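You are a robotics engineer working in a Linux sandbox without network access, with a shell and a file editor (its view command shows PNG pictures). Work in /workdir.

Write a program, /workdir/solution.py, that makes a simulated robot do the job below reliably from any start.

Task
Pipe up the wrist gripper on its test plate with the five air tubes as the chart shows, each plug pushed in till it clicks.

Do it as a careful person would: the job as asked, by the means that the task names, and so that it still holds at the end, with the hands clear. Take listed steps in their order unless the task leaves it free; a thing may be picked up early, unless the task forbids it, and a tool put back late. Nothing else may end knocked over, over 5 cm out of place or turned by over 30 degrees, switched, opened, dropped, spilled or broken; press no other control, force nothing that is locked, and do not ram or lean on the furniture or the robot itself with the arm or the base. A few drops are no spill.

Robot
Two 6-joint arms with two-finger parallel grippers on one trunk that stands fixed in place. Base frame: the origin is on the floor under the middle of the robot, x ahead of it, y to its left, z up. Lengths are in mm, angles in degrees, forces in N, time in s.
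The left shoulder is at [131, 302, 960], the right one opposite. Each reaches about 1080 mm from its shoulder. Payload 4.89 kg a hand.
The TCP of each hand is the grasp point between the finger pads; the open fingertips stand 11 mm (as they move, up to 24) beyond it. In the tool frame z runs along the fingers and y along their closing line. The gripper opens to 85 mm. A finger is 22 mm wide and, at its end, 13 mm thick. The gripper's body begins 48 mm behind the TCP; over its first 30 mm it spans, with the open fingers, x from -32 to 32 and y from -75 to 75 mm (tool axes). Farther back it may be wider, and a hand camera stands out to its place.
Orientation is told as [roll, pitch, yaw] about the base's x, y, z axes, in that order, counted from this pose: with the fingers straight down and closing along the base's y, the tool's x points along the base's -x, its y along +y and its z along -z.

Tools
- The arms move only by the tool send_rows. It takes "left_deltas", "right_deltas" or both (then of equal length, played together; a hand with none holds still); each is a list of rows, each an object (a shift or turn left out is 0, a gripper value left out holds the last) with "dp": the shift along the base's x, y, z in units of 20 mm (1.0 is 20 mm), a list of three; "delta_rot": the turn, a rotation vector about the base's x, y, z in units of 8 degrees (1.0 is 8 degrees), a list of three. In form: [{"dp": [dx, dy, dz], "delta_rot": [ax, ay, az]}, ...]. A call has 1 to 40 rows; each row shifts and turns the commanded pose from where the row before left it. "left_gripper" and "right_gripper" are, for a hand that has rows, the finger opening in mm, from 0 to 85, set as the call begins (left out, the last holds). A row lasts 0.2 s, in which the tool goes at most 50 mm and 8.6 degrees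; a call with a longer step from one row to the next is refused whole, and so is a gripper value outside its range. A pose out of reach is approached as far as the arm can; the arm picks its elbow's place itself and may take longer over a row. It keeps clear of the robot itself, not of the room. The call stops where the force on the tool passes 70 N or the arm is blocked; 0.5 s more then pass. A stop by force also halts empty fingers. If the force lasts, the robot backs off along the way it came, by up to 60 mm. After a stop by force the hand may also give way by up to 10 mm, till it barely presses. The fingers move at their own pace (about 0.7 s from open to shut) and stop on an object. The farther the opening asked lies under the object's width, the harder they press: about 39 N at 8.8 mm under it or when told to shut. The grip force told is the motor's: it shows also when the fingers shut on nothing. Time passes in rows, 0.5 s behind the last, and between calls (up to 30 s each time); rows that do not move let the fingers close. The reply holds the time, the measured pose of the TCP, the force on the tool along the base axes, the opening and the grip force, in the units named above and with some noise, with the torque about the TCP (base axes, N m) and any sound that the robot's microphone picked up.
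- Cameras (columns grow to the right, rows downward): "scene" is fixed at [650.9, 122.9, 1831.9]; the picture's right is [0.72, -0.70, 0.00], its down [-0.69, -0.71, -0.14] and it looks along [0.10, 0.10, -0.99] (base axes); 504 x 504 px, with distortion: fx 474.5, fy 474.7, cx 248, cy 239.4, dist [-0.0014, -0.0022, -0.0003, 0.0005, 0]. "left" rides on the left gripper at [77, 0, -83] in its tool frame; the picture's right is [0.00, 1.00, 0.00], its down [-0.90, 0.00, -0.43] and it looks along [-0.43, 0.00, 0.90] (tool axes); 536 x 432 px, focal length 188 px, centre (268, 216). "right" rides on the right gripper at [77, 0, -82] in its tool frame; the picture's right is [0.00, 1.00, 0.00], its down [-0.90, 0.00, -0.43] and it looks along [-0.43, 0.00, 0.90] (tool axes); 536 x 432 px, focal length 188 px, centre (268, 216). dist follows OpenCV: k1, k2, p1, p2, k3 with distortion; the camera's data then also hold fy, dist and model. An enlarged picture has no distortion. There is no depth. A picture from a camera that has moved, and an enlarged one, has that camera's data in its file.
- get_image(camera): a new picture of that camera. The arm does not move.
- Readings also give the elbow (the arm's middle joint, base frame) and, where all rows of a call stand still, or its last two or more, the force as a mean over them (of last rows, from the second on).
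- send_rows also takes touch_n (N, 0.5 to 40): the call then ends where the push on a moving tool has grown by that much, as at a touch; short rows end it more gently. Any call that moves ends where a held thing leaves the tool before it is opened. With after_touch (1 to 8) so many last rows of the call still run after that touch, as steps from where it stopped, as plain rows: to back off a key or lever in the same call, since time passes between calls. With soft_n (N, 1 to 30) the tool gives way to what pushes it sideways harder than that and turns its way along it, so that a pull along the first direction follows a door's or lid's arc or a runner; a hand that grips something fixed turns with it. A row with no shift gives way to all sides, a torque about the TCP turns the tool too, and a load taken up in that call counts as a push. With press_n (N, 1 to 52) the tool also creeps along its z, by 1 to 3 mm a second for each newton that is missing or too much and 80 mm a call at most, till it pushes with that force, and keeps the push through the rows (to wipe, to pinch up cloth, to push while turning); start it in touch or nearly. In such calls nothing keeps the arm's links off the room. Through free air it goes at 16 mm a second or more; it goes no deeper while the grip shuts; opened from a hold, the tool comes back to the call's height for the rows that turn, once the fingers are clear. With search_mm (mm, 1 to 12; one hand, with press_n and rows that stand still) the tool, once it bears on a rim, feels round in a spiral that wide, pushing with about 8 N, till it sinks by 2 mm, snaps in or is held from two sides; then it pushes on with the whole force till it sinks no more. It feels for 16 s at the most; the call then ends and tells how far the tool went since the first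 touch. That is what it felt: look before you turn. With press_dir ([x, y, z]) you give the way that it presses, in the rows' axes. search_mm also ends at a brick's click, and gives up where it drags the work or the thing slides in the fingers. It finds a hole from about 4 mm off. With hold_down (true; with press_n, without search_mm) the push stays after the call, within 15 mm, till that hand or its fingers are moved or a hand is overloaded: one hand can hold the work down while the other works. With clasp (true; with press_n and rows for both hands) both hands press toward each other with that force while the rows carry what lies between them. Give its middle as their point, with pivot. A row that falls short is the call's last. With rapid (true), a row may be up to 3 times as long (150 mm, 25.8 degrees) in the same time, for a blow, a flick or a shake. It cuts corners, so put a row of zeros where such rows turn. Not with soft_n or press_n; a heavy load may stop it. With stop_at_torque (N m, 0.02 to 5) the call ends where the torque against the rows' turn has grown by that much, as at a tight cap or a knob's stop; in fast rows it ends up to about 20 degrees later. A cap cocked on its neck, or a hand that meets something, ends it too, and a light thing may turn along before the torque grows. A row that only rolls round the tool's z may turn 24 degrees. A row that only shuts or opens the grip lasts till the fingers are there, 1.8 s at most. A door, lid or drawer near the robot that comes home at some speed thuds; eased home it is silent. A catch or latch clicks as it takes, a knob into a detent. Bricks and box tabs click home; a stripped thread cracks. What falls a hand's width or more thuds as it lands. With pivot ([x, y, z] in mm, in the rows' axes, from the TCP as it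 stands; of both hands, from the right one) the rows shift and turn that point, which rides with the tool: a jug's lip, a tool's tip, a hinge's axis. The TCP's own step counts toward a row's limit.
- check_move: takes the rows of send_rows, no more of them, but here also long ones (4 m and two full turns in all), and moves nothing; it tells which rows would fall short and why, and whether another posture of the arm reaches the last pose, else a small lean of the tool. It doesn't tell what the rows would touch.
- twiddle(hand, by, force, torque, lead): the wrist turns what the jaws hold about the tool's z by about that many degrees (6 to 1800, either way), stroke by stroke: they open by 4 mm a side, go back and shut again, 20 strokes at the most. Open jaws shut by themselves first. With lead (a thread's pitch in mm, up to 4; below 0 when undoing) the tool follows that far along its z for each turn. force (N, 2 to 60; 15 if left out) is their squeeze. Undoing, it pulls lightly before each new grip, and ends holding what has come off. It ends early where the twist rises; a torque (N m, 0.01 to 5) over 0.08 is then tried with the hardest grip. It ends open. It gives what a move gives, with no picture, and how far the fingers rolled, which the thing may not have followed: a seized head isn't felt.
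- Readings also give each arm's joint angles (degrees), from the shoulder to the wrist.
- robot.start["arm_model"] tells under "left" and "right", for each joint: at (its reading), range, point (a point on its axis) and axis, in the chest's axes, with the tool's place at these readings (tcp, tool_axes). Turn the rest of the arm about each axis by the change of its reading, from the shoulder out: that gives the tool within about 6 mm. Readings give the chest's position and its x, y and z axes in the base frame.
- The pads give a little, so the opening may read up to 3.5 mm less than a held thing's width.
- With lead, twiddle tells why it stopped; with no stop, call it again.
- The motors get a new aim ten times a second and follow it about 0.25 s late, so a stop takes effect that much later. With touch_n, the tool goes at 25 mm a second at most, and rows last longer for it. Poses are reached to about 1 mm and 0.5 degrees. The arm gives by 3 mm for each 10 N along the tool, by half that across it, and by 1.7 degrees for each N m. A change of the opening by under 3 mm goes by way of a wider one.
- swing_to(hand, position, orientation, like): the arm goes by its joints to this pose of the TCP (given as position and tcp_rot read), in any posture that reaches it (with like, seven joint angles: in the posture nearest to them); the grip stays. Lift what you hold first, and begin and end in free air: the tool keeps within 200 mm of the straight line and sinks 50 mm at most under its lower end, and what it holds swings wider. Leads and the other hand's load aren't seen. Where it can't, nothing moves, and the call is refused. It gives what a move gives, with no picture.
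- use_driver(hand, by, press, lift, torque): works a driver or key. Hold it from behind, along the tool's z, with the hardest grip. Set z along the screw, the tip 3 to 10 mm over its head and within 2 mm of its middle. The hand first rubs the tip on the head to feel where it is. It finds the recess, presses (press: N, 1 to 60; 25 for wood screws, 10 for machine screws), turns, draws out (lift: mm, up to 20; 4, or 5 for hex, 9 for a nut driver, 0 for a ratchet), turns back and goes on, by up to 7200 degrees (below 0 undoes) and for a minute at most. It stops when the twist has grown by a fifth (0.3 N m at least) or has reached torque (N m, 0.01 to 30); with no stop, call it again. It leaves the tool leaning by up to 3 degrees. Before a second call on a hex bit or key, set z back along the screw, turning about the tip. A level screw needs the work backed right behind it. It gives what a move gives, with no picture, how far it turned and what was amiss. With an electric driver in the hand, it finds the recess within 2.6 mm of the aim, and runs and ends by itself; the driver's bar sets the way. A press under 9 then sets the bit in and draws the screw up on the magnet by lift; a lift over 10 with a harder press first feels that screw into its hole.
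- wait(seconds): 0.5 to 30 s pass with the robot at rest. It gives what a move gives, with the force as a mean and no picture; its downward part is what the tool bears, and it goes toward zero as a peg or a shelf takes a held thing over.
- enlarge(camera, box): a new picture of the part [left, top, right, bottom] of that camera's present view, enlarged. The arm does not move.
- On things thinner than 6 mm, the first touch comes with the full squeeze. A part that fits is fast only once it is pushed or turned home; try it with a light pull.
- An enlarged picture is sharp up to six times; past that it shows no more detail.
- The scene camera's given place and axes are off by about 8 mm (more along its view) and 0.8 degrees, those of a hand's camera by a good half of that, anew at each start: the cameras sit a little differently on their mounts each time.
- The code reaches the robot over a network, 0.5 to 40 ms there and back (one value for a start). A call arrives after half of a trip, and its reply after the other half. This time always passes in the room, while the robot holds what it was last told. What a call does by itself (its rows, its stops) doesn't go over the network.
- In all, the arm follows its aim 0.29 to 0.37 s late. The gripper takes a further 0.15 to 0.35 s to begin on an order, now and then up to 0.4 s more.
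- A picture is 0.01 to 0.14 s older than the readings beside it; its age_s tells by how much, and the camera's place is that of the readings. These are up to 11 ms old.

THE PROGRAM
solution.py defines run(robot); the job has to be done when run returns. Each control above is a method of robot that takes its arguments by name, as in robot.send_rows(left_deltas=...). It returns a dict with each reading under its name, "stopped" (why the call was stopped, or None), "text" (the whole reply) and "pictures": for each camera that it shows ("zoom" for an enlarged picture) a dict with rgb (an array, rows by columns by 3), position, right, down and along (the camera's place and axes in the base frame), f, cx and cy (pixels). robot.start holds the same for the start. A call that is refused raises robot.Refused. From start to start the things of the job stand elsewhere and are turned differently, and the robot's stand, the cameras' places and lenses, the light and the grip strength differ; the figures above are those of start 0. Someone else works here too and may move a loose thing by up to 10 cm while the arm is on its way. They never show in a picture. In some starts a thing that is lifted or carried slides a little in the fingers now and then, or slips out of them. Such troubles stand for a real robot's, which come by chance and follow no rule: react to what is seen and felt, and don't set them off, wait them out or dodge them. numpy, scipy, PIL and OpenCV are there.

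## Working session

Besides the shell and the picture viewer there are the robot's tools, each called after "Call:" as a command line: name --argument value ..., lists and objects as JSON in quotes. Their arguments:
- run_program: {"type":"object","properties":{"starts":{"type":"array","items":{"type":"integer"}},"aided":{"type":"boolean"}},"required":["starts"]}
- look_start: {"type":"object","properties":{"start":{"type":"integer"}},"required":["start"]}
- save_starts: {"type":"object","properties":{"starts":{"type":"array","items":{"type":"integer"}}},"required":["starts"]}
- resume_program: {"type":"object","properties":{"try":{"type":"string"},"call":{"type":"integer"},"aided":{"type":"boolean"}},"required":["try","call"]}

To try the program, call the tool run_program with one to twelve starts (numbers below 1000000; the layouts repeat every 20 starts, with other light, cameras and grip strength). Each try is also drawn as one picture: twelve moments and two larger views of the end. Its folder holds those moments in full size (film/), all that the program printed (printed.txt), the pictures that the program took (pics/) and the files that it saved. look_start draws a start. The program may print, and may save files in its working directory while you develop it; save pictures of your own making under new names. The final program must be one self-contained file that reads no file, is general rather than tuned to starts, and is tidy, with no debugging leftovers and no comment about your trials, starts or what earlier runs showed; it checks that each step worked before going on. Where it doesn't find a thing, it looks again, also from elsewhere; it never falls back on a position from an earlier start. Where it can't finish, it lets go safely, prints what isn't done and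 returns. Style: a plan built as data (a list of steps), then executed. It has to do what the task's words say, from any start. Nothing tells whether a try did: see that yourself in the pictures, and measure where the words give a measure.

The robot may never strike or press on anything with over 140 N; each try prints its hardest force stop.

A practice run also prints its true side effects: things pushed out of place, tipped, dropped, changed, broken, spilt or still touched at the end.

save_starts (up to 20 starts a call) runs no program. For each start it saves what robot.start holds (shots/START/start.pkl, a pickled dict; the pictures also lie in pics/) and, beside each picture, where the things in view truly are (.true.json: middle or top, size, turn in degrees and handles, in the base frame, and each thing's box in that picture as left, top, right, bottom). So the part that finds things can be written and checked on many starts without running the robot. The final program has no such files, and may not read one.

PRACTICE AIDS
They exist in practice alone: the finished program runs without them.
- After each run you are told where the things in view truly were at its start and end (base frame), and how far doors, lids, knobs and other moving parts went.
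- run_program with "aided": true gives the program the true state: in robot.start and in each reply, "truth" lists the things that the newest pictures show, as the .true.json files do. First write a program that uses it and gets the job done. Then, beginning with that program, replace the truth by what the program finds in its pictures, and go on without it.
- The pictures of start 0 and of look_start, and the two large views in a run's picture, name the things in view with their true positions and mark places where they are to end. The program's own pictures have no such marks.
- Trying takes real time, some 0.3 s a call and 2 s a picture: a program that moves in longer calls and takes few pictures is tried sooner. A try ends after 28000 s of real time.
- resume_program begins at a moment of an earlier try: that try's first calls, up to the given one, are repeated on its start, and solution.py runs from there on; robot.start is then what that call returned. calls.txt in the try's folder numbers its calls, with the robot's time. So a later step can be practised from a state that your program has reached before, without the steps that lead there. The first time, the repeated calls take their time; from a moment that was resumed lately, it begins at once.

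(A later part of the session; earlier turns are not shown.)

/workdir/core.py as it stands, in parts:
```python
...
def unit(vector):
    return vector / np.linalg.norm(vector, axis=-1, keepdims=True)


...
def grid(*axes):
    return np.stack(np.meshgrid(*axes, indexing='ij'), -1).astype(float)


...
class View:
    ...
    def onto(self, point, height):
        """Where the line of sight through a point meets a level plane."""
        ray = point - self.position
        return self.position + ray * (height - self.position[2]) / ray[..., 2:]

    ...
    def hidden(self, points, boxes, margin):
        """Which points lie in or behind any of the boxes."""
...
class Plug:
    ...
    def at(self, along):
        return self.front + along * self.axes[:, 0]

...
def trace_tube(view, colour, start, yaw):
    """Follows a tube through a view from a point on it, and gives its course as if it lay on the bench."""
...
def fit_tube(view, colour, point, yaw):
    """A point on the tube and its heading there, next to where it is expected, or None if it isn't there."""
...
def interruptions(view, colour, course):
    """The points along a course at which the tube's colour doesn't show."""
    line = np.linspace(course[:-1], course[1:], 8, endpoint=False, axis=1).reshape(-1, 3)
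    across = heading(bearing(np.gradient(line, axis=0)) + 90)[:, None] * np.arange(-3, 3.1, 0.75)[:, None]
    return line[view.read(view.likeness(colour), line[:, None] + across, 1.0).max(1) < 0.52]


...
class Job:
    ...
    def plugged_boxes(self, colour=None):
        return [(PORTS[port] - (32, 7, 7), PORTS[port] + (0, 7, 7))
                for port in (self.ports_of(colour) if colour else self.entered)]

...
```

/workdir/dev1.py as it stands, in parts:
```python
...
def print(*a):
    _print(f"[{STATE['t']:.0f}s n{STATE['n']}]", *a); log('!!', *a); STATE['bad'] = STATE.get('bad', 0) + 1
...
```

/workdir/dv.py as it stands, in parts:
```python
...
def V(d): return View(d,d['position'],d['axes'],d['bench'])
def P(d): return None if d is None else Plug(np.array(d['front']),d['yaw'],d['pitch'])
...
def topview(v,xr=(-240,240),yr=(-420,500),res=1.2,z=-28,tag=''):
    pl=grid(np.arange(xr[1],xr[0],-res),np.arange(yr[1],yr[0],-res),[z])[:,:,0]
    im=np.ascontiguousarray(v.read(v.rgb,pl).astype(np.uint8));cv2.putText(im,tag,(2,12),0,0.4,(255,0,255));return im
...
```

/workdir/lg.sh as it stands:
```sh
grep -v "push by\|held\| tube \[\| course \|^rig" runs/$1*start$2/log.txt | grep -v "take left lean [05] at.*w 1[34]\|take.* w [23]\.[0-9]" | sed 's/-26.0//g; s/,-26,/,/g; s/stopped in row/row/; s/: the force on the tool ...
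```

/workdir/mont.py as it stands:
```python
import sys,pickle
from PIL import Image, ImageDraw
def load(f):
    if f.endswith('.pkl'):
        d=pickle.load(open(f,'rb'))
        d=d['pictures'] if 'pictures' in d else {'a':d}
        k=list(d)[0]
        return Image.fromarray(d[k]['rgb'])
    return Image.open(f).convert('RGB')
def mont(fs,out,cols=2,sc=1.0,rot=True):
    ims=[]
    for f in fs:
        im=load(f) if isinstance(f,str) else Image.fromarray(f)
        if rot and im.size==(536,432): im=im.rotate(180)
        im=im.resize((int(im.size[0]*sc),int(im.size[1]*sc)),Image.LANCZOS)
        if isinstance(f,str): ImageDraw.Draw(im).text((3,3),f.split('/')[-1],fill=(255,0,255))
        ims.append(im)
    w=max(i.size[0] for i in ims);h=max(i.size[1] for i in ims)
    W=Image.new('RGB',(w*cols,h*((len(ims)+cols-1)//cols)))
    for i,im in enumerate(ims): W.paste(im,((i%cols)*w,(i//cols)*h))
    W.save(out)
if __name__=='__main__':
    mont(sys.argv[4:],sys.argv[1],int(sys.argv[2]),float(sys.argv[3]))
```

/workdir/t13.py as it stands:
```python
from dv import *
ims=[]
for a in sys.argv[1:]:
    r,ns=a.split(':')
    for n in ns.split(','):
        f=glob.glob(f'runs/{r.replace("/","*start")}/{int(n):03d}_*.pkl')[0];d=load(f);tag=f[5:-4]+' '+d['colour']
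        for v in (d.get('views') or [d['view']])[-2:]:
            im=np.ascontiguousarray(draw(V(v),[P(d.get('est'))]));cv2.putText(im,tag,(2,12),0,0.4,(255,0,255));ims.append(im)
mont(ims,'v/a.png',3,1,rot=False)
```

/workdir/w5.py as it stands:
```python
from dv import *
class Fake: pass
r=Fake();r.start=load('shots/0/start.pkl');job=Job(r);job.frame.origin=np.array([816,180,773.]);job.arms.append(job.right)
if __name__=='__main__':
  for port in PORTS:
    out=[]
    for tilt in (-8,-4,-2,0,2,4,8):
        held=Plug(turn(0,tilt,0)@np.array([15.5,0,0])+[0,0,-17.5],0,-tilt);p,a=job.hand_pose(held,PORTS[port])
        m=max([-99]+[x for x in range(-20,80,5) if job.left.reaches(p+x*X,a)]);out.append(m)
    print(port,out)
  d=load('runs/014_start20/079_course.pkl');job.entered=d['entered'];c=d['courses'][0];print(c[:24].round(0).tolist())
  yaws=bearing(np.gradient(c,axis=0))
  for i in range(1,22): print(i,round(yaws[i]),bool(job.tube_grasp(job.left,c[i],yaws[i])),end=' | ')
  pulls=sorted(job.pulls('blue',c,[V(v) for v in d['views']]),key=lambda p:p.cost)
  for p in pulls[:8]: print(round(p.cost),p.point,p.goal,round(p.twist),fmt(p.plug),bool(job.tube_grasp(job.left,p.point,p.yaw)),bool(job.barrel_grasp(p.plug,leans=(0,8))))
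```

```bash
cd /workdir; cat > y2.py <<'E'
from w5 import *
def stray_course(self, colour, view):
    found=[]
    for y, yaw in grid(np.arange(-168, 169, 24), [-40, 0, 40]).reshape(-1, 2):
        seed = fit_tube(view, colour, np.array([-18, y, 0]), yaw)
        if seed and not view.hidden(seed[0], self.plugged_boxes(colour), 4):
            inward, outward = (trace_tube(view, colour, seed[0], seed[1] + way) for way in (0, 180))
            if len(inward) > 4 and len(outward) > 10:
                course=np.r_[inward[13:0:-1], outward[:16]]
                core=np.r_[inward[4:0:-1], outward[:10]]
                found.append((len(interruptions(view,colour,core)),course,seed))
    return sorted(found,key=lambda f:f[0])
def show(f):
    d=load(f);v=V(d['view']);job.entered=d['entered'];c=d['colour']
    r=stray_course(job,c,v)
    im=topview(v,xr=(-200,170),yr=(-200,200),res=1.0,z=0,tag=f[5:]+' '+c)
    for k,(n,course,seed) in enumerate(r[:1]):
        for q in v.onto(course,0): cv2.circle(im,(int(200-q[1]),int(170-q[0])),1,(255,0,255))
    print(f[5:],c,round(v.position[1]),[(n,len(co),s[0][1].round(),s[1]) for n,co,s in r])
    return im,r
if __name__=='__main__':
  ims=[]
  if sys.argv[1]=='drop':
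    for s in (150,146,144,154,156,140,147):
        fs=sorted(glob.glob(f'runs/033_start{s}/*_over.pkl'))[-5:]
        ims.append(show(fs[-1])[0])
  else:
    for f in sorted(glob.glob('runs/0*_start*/*_over.pkl')):
        d=load(f)
        if abs(d['view']['position'][1])<110 and 'entered' in d:
            im,r=show(f)
            if r: ims.append(im)
  mont(ims[:12],'v/a.png',4,1,rot=False)
E
python3 y2.py drop; cp v/a.png v/b.png; python3 y2.py all | cut -c1-200 | tail -60
```

```text
033_start150/031_over.pkl yellow 15 [(0, 29, np.float64(7.0), np.float64(-32.0)), (0, 29, np.float64(11.0), np.float64(-24.0)), (0, 29, np.float64(16.0), np.float64(-36.0)), (0, 29, np.float64(12.0), np.float64(-24.0))]
033_start146/039_over.pkl red 9 [(0, 29, np.float64(106.0), np.float64(16.0)), (0, 29, np.float64(104.0), np.float64(16.0)), (0, 29, np.float64(108.0), np.float64(20.0))]
033_start144/017_over.pkl yellow 13 [(15, 29, np.float64(96.0), np.float64(24.0)), (17, 29, np.float64(96.0), np.float64(32.0))]
033_start154/016_over.pkl yellow 16 [(0, 29, np.float64(49.0), np.float64(-16.0)), (0, 29, np.float64(49.0), np.float64(8.0)), (0, 29, np.float64(49.0), np.float64(16.0))]
033_start156/055_over.pkl black 14 [(8, 21, np.float64(-102.0), np.float64(4.0)), (9, 22, np.float64(-101.0), np.float64(16.0)), (15, 23, np.float64(-103.0), np.float64(-16.0))]
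033_start140/045_over.pkl red 10 [(0, 29, np.float64(32.0), np.float64(-24.0)), (0, 29, np.float64(36.0), np.float64(-24.0)), (0, 29, np.float64(39.0), np.float64(-24.0)), (0, 29, np.float64(36.0), np.float64(-24.0))]
033_start147/047_over.pkl red 6 [(7, 29, np.float64(69.0), np.float64(-56.0)), (8, 29, np.float64(57.0), np.float64(-48.0))]
027_start55/012_over.pkl yellow 96 []
027_start55/016_over.pkl red 74 []
027_start55/045_over.pkl blue 86 [(0, 29, np.float64(60.0), np.float64(24.0)), (0, 29, np.float64(57.0), np.float64(24.0)), (0, 29, np.float64(61.0), np.float64(24.0)), (0, 29, np.float64(65.0), np.fl
027_start58/017_over.pkl yellow 83 []
027_start59/008_over.pkl yellow 97 []
027_start59/011_over.pkl yellow 98 []
027_start59/015_over.pkl yellow 109 [(0, 26, np.float64(129.0), np.float64(36.0)), (0, 24, np.float64(138.0), np.float64(24.0)), (0, 24, np.float64(141.0), np.float64(44.0))]
027_start60/008_over.pkl yellow 102 []
027_start64/011_over.pkl yellow 99 [(0, 20, np.float64(140.0), np.float64(24.0)), (0, 20, np.float64(143.0), np.float64(48.0))]
027_start68/015_over.pkl yellow 92 []
027_start88/015_over.pkl yellow 107 []
032_start108/015_over.pkl yellow 106 []
032_start113/002_over.pkl yellow 88 []
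032_start113/013_over.pkl yellow 65 []
032_start115/013_over.pkl yellow 95 []
032_start115/034_over.pkl green -46 []
032_start121/009_over.pkl yellow 57 []
032_start121/016_over.pkl yellow 71 []
032_start122/008_over.pkl yellow 64 []
032_start122/015_over.pkl yellow 87 []
032_start123/005_over.pkl yellow 66 []
032_start123/015_over.pkl yellow 89 []
032_start125/005_over.pkl yellow 63 []
032_start125/031_over.pkl yellow 25 []
032_start126/015_over.pkl yellow 100 []
032_start127/014_over.pkl yellow 95 []
032_start129/008_over.pkl yellow 100 []
032_start130/054_over.pkl green 90 []
032_start137/008_over.pkl yellow 85 []
033_start140/008_over.pkl yellow 102 []
033_start140/045_over.pkl red 10 [(0, 29, np.float64(32.0), np.float64(-24.0)), (0, 29, np.float64(36.0), np.float64(-24.0)), (0, 29, np.float64(39.0), np.float64(-24.0)), (0, 29, np.float64(36.0), np
033_start141/005_over.pkl yellow 51 []
033_start141/012_over.pkl yellow 80 []
033_start141/022_over.pkl green -2 []
033_start141/026_over.pkl green 14 []
033_start141/030_over.pkl green 26 []
033_start141/043_over.pkl black 11 []
033_start141/050_over.pkl black -12 []
033_start141/054_over.pkl black 16 []
033_start141/060_over.pkl black 79 [(0, 23, np.float64(81.0), np.float64(12.0)), (0, 24, np.float64(80.0), np.float64(16.0)), (0, 26, np.float64(87.0), np.float64(-16.0)), (0, 21, np.float64(88.0), np
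033_start141/064_over.pkl black 95 []
033_start144/017_over.pkl yellow 13 [(15, 29, np.float64(96.0), np.float64(24.0)), (17, 29, np.float64(96.0), np.float64(32.0))]
033_start146/015_over.pkl yellow 81 []
033_start146/039_over.pkl red 9 [(0, 29, np.float64(106.0), np.float64(16.0)), (0, 29, np.float64(104.0), np.float64(16.0)), (0, 29, np.float64(108.0), np.float64(20.0))]
033_start147/014_over.pkl yellow 76 []
033_start147/047_over.pkl red 6 [(7, 29, np.float64(69.0), np.float64(-56.0)), (8, 29, np.float64(57.0), np.float64(-48.0))]
033_start150/025_over.pkl yellow 107 []
033_start150/031_over.pkl yellow 15 [(0, 29, np.float64(7.0), np.float64(-32.0)), (0, 29, np.float64(11.0), np.float64(-24.0)), (0, 29, np.float64(16.0), np.float64(-36.0)), (0, 29, np.float64(12.0), 
033_start151/018_over.pkl yellow 8 []
033_start151/082_over.pkl red 69 []
033_start152/010_over.pkl yellow 82 []
033_start154/016_over.pkl yellow 16 [(0, 29, np.float64(49.0), np.float64(-16.0)), (0, 29, np.float64(49.0), np.float64(8.0)), (0, 29, np.float64(49.0), np.float64(16.0))]
033_start156/012_over.pkl yellow 45 []
033_start156/017_over.pkl yellow 16 []
033_start156/055_over.pkl black 14 [(8, 21, np.float64(-102.0), np.float64(4.0)), (9, 22, np.float64(-101.0), np.float64(16.0)), (15, 23, np.float64(-103.0), np.float64(-16.0))]
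033_start158/015_over.pkl yellow 90 []
033_start158/018_over.pkl yellow 89 []
033_start158/054_over.pkl red 87 []
033_start159/012_over.pkl yellow 102 []
033_start159/015_over.pkl yellow 100 []
```

View /workdir/v/b.png

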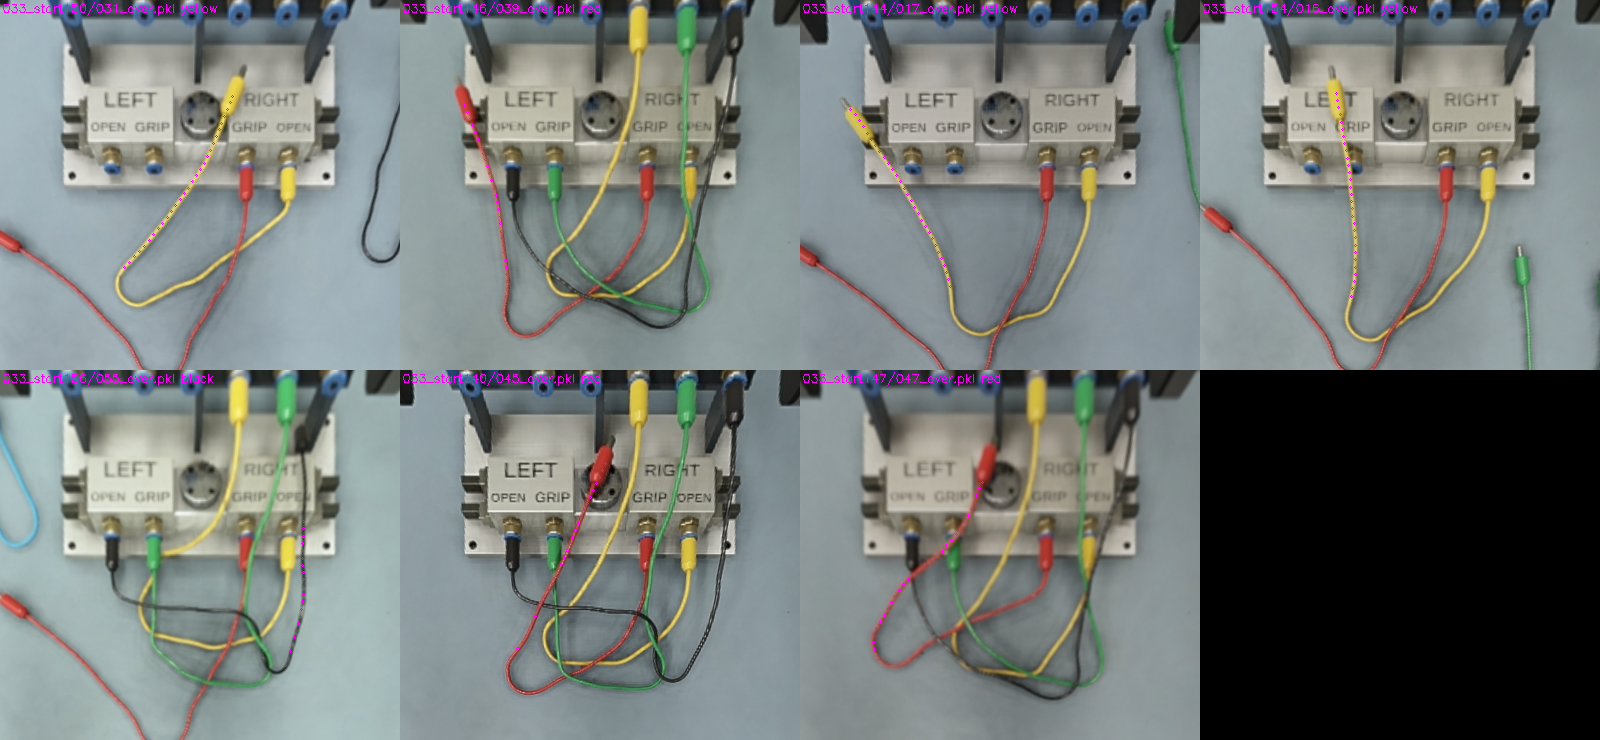

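View /workdir/v/a.png

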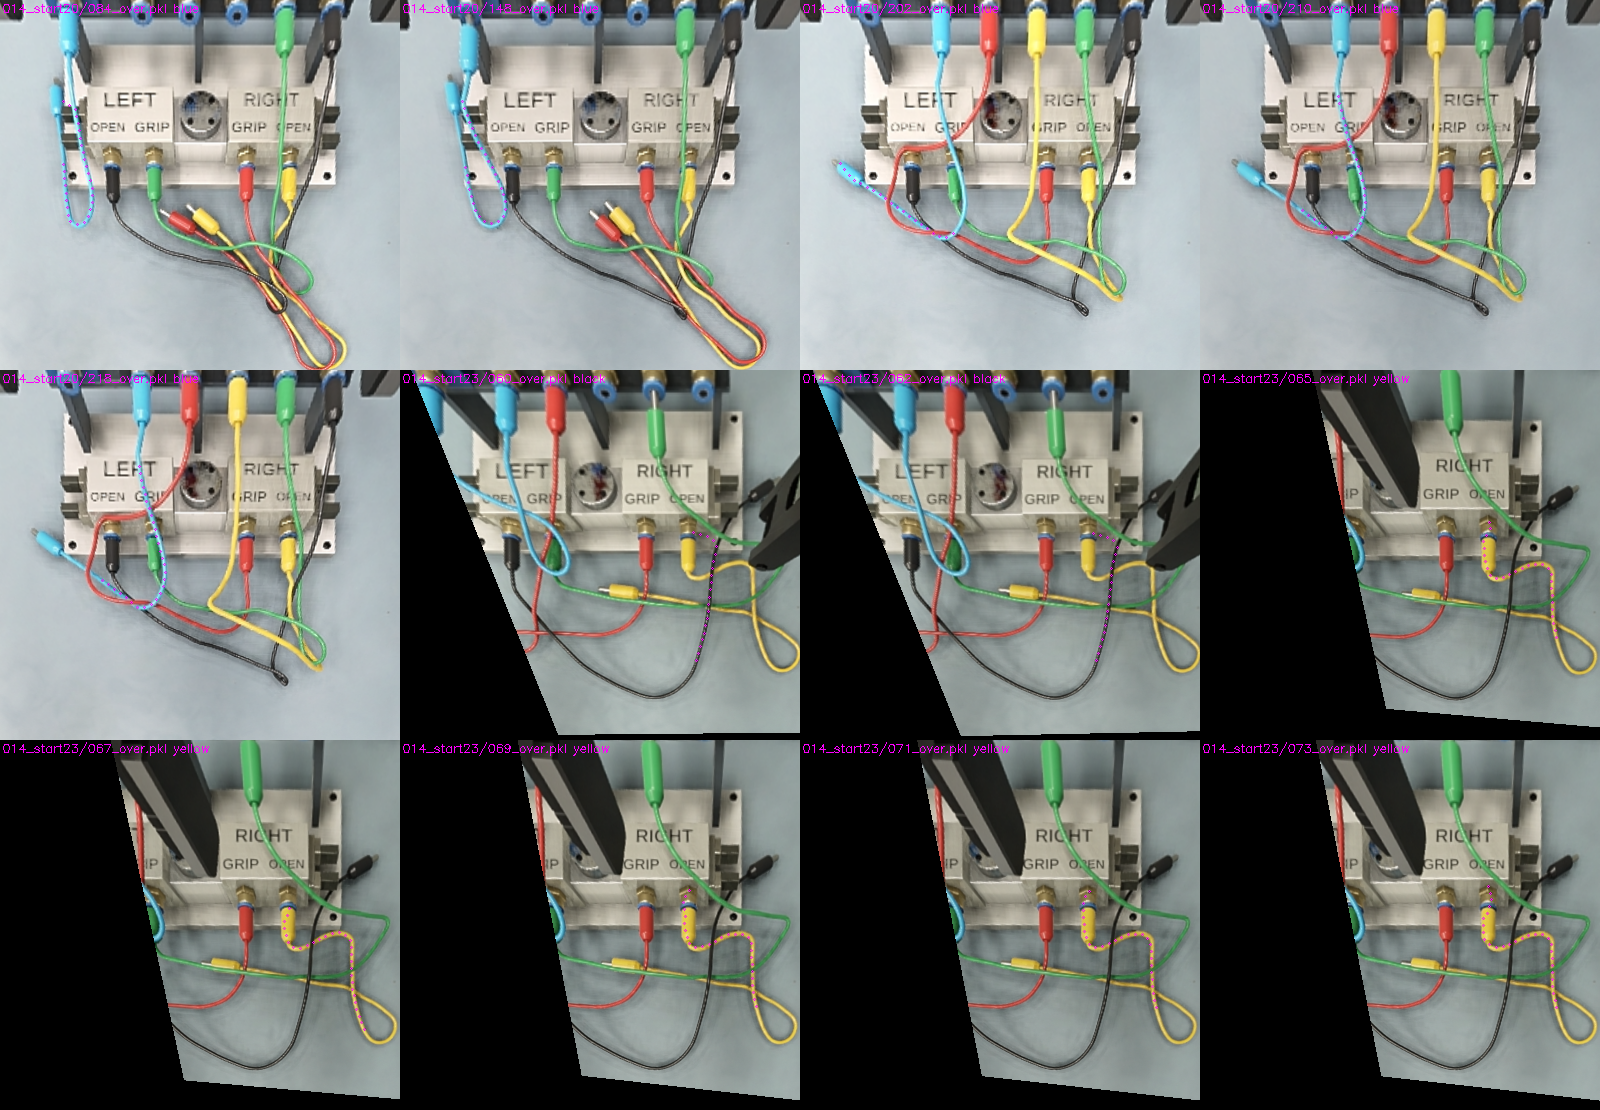

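```bash
cd /workdir; sh lg.sh 033 141 170 | tail -62; grep -B6 -A4 REACH runs/033_start15[18]/log.txt | cut -c1-230
```

```text
 20 close (-32.3,-189.5,) y-16 p0.0 | true (-31.8,-189.8,-25.9) y-16 p0.0 crowd 0.000
 DROP at [-42.6 45.7 74.4]
!! The green tube to LEFT GRIP: the plug slipped out of the fingers.
green LEFT GRIP t 284.0 call 180
 21 over (-11,52,y30,s1.13) (-76,-266,y-60,s1.12) | true (-14,49,y37) (-78,-265,y-64)
 22 over (-76,-265,y-60,s1.13) (-11,49,y30,s1.03) | true (-14,49,y37) (-78,-265,y-64)
 pull 899 green left cost 427 [-82.3 -0.7 -17. ] -> [-69. 32.] twist 36 plug (-43,119,y73)
 take left lean 0 at [-82.9 0.1 -8.9] err [-0.9 -0.6 0.1] w 1.8 slack 15.5
 25 over (-31,105,y60,s1.07) | true (-30,105,y55) (-78,-265,y-64)
 26 over (-76,-267,y-60,s1.11) (-31,107,y60,s1.09) | true (-30,105,y55) (-78,-265,y-64)
 pull 900 green left cost 452 [-151.6 -23.4 -25. ] -> [-181.9 -5.5] twist 50 plug (-44,116,y42)
 29 over (-83,117,y60,s1.03) | true (-85,119,y67) (-78,-266,y-64)
 30 over (-79,-260,y-60,s1.00) (-83,117,y60,s0.98) | true (-85,119,y67) (-78,-266,y-64)
 31 close (-85.3,118.3,) y67 p0.0 | true (-84.7,118.7,-25.9) y67 p0.0 crowd 0.001
green C t 386.6 call 251
 33 over | true (-78,-266,y-64)
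 34 over (-76,-268,y-60,s1.11) | true (-78,-266,y-64)
 35 close (-77.9,-265.8,) y-64 p0.0 | true (-77.9,-265.8,-25.9) y-64 p0.0 crowd 0.078
black LEFT OPEN t 429.9 call 281
 37 over (26,-243,y0,s1.09) (8,-323,y0,s1.02) | true (25,-244,y-1) (6,-324,y-5)
 38 close (24.6,-244.2,) y-2 p0.0 | true (24.6,-243.7,-25.9) y-1 p0.0 crowd 0.000
 DROP at [-48.5 61.8 112. ]
!! The black tube to LEFT OPEN: the plug slipped out of the fingers.
black LEFT OPEN t 463.5 call 303
 39 over (-43,-250,y-60,s1.03) (-22,94,y45,s0.99) | true (-26,89,y46) (-44,-245,y-56)
 pull 900 black left cost 919 [ -92.2 -180. -31. ] -> [-156.4 -267. ] twist 4 plug (-35,50,y48)
 42 over (-32,85,y45,s1.02) | true (-36,84,y49) (-120,-327,y-80)
 43 over (-32,86,y45,s1.01) | true (-36,84,y49) (-120,-327,y-80)
 pull 0 None
 45 over (-34,85,y45,s1.01) | true (-36,84,y49) (-120,-327,y-80)
 46 over (-32,89,y45,s1.04) (-117,-330,y-75,s0.99) | true (-36,84,y49) (-120,-327,y-80)
 pull 900 black left cost 881 [-132.9 -254. -31. ] -> [-179.2 -315.8] twist 1 plug (-45,54,y57)
 49 over (-62,79,y60,s1.12) | true (-63,78,y61) (-159,-361,y-90)
 50 over (-64,78,y60,s1.08) | true (-63,78,y61) (-159,-361,y-90)
 pull 850 black left cost 652 [-151.8 -61. -25. ] -> [-136.9 -25.3] twist -7 plug (-41,112,y60)
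 53 over (-52,116,y75,s1.00) | true (-51,114,y68) (-145,-318,y-87)
 54 over (-52,117,y75,s0.97) | true (-51,114,y68) (-145,-318,y-87)
 55 close (-50.4,114.3,-27.5) y68 p-11.0 | true (-50.9,113.7,) y68 p-8.0 crowd 0.000
 58 gaps {'LEFT OPEN': None}
!! The black tube to LEFT OPEN: the plug is not in its port.
black LEFT OPEN t 638.6 call 414
 59 over (-9,82,y0,s1.18) | true (-13,86,-21,y10) (-123,-194,y-70)
 60 over (-8,89,y15,s1.09) (-127,-187,y-75,s0.86) | true (-13,86,-21,y10) (-123,-194,y-70)
 pull 867 black left cost 231 [-60.6 76.7 -29. ] -> [-69.9 120.5] twist 26 plug (-19,158,y37)
 63 over (-27,149,y30,s1.03) | true (-30,149,y38) (-123,-194,y-70)
 64 over (-31,151,y45,s0.95) | true (-30,149,y38) (-123,-194,y-70)
 65 close (-29.8,148.8,) y37 p0.0 | true (-29.6,149.3,-25.9) y38 p0.0 crowd 0.000
black D t 709.9 call 466
 67 over | true (-123,-180,y-70)
 68 over (-123,-184,y-75,s0.99) | true (-123,-180,y-70)
 69 close (-122.0,-179.5,) y-69 p0.0 | true (-122.8,-180.2,-25.9) y-70 p0.0 crowd 0.000
red A t 751.2 call 495
 71 over (-49,220,y60,s1.00) | true (-47,219,y53)
 72 close (-46.7,218.8,) y54 p0.0 | true (-47.2,218.8,-25.9) y53 p0.0 crowd 0.000
blue AIR t 791.2 call 523
 74 over (195,219,y0,s1.05) (200,256,y0,s1.04) | true (196,255,y-7) (191,217,y-7)
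 75 close (190.6,217.1,) y-7 p0.0 | true (191.0,216.7,-25.9) y-7 p0.0 crowd 0.000
blue P t 829.1 call 550
 77 over (22,221,y60,s1.14) | true (21,218,y58)
 78 close (21.8,217.9,-25.7) y54 p-2.8 | true (21.3,218.2,-25.6) y58 p-5.0 crowd 0.000
 80 gaps {'LEFT OPEN': -0.1, 'LEFT GRIP': -0.0, 'RIGHT GRIP': -0.2, 'RIGHT OPEN': 0.3}
 81 gaps {'AIR': -0.6, 'P': -0.5, 'A': -0.1, 'B': 0.5, 'C': -0.2, 'D': -0.5}
runs/033_start151/log.txt-   30 held (15.4,-0.0,-21.5) y0 p0.1 | est (14.7,0.1,-20.7) y-0 p-1.3 0.95 | true (15.6,0.6,-21.7) y0 p0.2 w 13.8
runs/033_start151/log.txt-      push by 7.4 to [-26.  -46.1  21.3] F [-0.5 -1.1  0.2] clicks 0
runs/033_start151/log.txt-      push by 12.0 to [-14.  -46.2  21.7] F [-25.1   2.7   4.8] clicks 1
runs/033_start151/log.txt-yellow RIGHT OPEN t 358.1 call 214
runs/033_start151/log.txt-   31 over (9,159,-26,y-15,s1.19) (-66,159,-26,y-165,s1.03) | true (4,160,-26,y-17) (-39,162,-26,y-1)
runs/033_start151/log.txt-   32 close (-64.8,162.1,-26.0) y-181 p0.0 | true (-54.6,162.0,-26.3) y179 p0.0 crowd 0.119
runs/033_start151/log.txt:!! REACH left [-49.3 161.8  43.3] [-48.  163.5  67.5]
runs/033_start151/log.txt-      take left lean 0 at [-49.3 161.8  -4.7] err [ 1.3  1.7 72.2] w 20.2 slack 1.0
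runs/033_start151/log.txt-!! Taking the yellow tube: the hand does not reach it.
runs/033_start151/log.txt-   33 over (9,158,-26,y-15,s1.18) (-66,158,-26,y-165,s1.02) | true (4,160,-26,y-17) (-39,162,-26,y-1)
runs/033_start151/log.txt-      covering ['red']
--
runs/033_start158/log.txt-   35 over (184,-167,-26,y0,s1.19) (184,-205,-26,y0,s1.15) | true (181,-167,-26,y0) (181,-205,-26,y0)
runs/033_start158/log.txt-   36 course green 64 -21
runs/033_start158/log.txt-      pull 269 green left cost 175 [  29.  -208.9  -29. ] -> [-166.7 -219.3] twist -6  plug (26,-182,-26,y-2)
runs/033_start158/log.txt-   37 tube [  29.  -208.9  -29. ] 5 (array([  29. , -209.4,  -29. ]), np.float64(5.000000000000028))
runs/033_start158/log.txt-      take left lean 0 at [  29.  -209.4   -8.9] err [0.7 0.2 0.4] w 3.2 slack 3.5
runs/033_start158/log.txt-   38 over (-2,-183,-26,y0,s1.17) (-14,-237,-26,y0,s1.04) | true (-4,-182,-26,y0) (-13,-239,-26,y-6)
runs/033_start158/log.txt:!! REACH left [np.float64(-17.0), np.float64(-282.54624551856773), 135.0] [ -16.  -279.9  141.9]
runs/033_start158/log.txt-   39 close (-3.9,-182.7,-26.0) y0 p0.0 | true (-3.8,-181.9,-26.0) y0 p0.0 crowd 0.000
runs/033_start158/log.txt-      take left lean 0 at [ -19.4 -182.8   -8.5] err [-0.3  0.4  0.1] w 14.2 slack 4.8
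runs/033_start158/log.txt-   40 held (15.8,-0.0,-17.6) y0 p0.1 | est (15.1,0.1,-15.8) y-0 p-0.9 0.93 | true (15.8,-0.5,-16.8) y0 p1.1 w 13.8
runs/033_start158/log.txt-      push by 7.2 to [-27.5  46.1  16.6] F [-2.   0.7 -2.3] clicks 3
```

```bash
cd /workdir; grep -A14 " 55 close" runs/033_start141/log.txt | cut -c1-220; python3 t13.py 033/141:55,56,57,58
```

```text
   55 close (-50.4,114.3,-27.5) y68 p-11.0 | true (-50.9,113.7,-26.0) y68 p-8.0 crowd 0.000
      take left lean 0 at [-54.8 103.4  -6.9] err [-0.4  1.2  0.1] w 13.7 slack 4.4
   56 held (14.6,-0.0,-18.2) y0 p-0.0 | est (17.7,0.2,-19.4) y-0 p3.0 0.89 | true (14.1,0.5,-15.9) y0 p2.9 w 13.5
   57 held (17.7,0.0,-19.4) y0 p3.0 | est (16.7,0.1,-18.5) y0 p2.9 0.86 | true (13.8,-0.1,-16.1) y0 p2.8 w 13.3
      push by 7.5 to [-26.9  87.9  20.7] F [-2.5 -0.3 -0.4] clicks 5
      push by 4.8 to [-22.1  87.4  16.3] F [-41.7   1.2   1.4] clicks 5
   58 gaps {'LEFT OPEN': None}
!! The black tube to LEFT OPEN: the plug is not in its port.
black LEFT OPEN t 638.6 call 414
   59 over (-9,82,-26,y0,s1.18) | true (-13,86,-21,y10) (-123,-194,-26,y-70)
   60 over (-8,89,-26,y15,s1.09) (-127,-187,-26,y-75,s0.86) | true (-13,86,-21,y10) (-123,-194,-26,y-70)
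   61 course black 49 -27
      pull 867 black left cost 231 [-60.6  76.7 -29. ] -> [-69.9 120.5] twist 26  plug (-19,158,-26,y37)
   62 tube [-60.6  76.7 -29. ] 10 (array([-60.8,  77.7, -29. ]), np.float64(10.291549580131147))
      take left lean 0 at [-60.8  77.7  -8.9] err [0.1 0.3 0.2] w 2.5 slack 3.5
```

View /workdir/v/a.png

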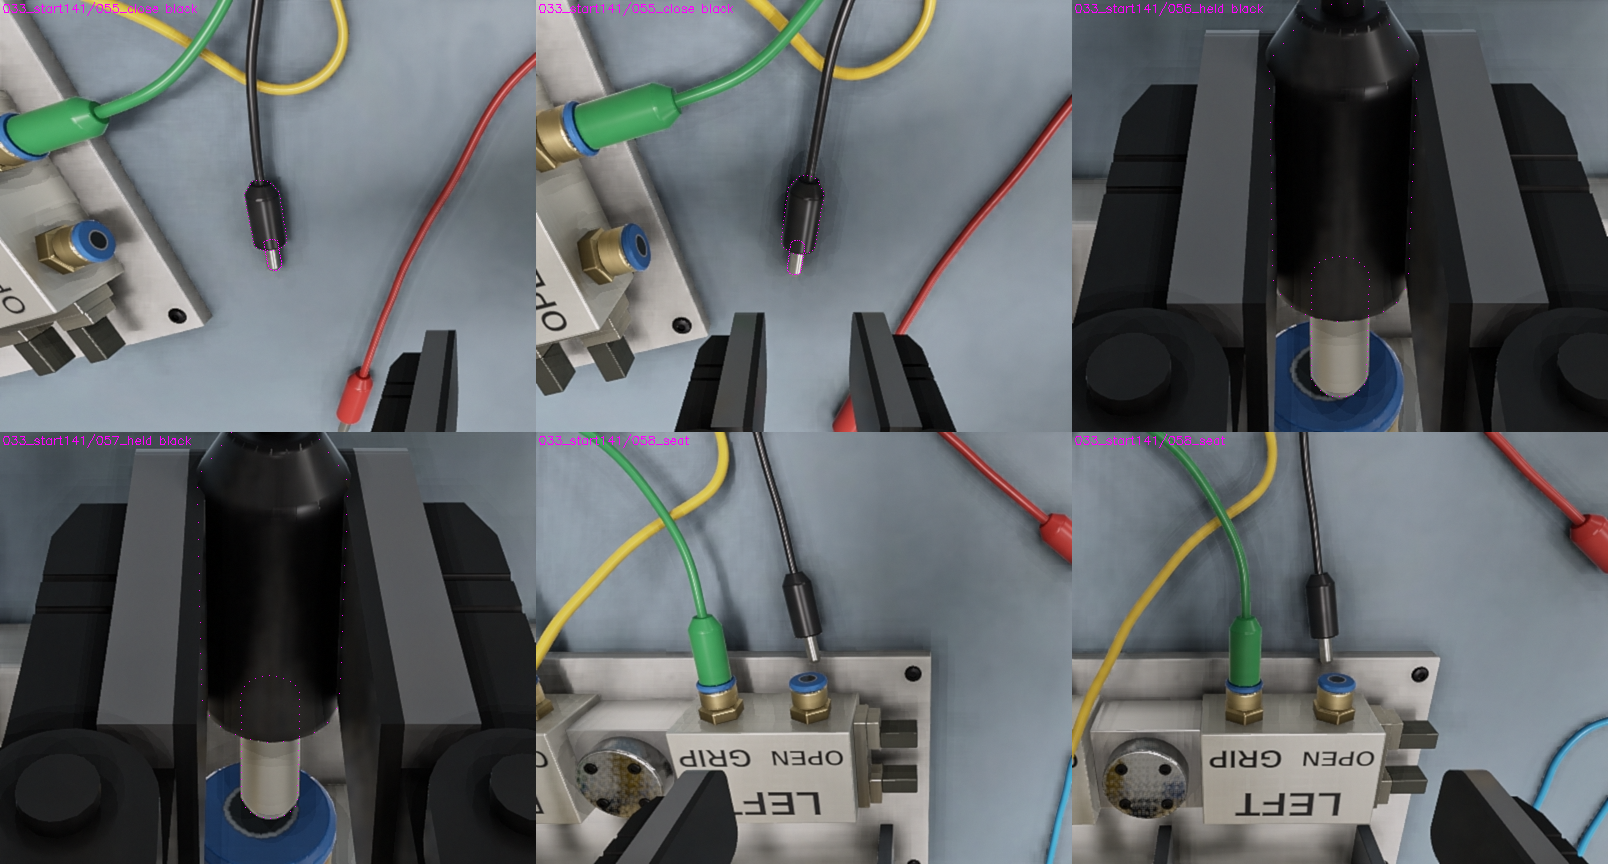

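```bash
cd /workdir; cat > y3.py <<'E'
from dv import *
rows={}
for f in sorted(glob.glob('runs/03[0-3]_start*/*_held.pkl')+glob.glob('runs/02[7-9]_start*/*_held.pkl')):
    d=load(f)
    if d.get('true') is None: continue
    h,e,t=P(d['held']),P(d['est']),P(d['true']);pos=d['view']['position']
    s=unit((h.at(14)-pos)*(1,0,1));a=np.array([-s[2],0,s[0]])
    if np.linalg.norm(t.front-h.front)>15: continue
    rows.setdefault(d['colour'],[]).append([(e.at(14)-t.at(14))@s,(e.at(14)-t.at(14))@a,(h.at(14)-t.at(14))@s,(e.at(14)-h.at(14))@a,e.pitch-h.pitch,(e.at(14)-h.at(14))@s])
np.set_printoptions(precision=2)
for c,r in rows.items():
    r=np.array(r);print(c,len(r),'fit along mean/sd/max',r[:,0].mean().round(2),r[:,0].std().round(2),abs(r[:,0]).max().round(1),'across',r[:,1].mean().round(2),r[:,1].std().round(2),'prior along',r[:,2].mean().round(2),r[:,2].std().round(2))
    ch=(abs(r[:,3])>1.2)|(abs(r[:,4])>3.5)|(np.hypot(r[:,3],r[:,5])>4)
    print('   changed',ch.sum(),'fit err',r[ch,0].round(1),'\n      prior err',r[ch,2].round(1))
E
python3 y3.py
```

```text
yellow 69 fit along mean/sd/max -0.77 0.5 2.1 across -0.16 0.34 prior along 0.11 0.45
   changed 1 fit err [-1.8] 
      prior err [-0.6]
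red 65 fit along mean/sd/max -0.47 0.53 1.7 across -0.19 0.42 prior along 0.19 0.54
   changed 2 fit err [ 0.4 -0.9] 
      prior err [ 1.8 -0.8]
green 73 fit along mean/sd/max -0.63 0.5 1.8 across -0.22 0.4 prior along 0.01 0.38
   changed 1 fit err [0.5] 
      prior err [0.4]
black 71 fit along mean/sd/max 0.33 0.9 5.0 across -0.15 0.36 prior along 0.24 0.74
   changed 1 fit err [5.] 
      prior err [2.4]
blue 59 fit along mean/sd/max -0.86 0.8 4.6 across -0.2 0.46 prior along -0.27 0.79
   changed 15 fit err [-1.2 -0.7 -0.7 -1.6  0.3  0.1 -2.1  0.7  1.  -0.5 -1.9 -0.4 -1.4 -4.6 -1. ] 
      prior err [-1.1 -0.8  0.3 -0.7  0.2 -0.1 -0.6 -0.6  0.3  1.6 -1.4 -0.6 -0.9  0.2 -4.6]
```

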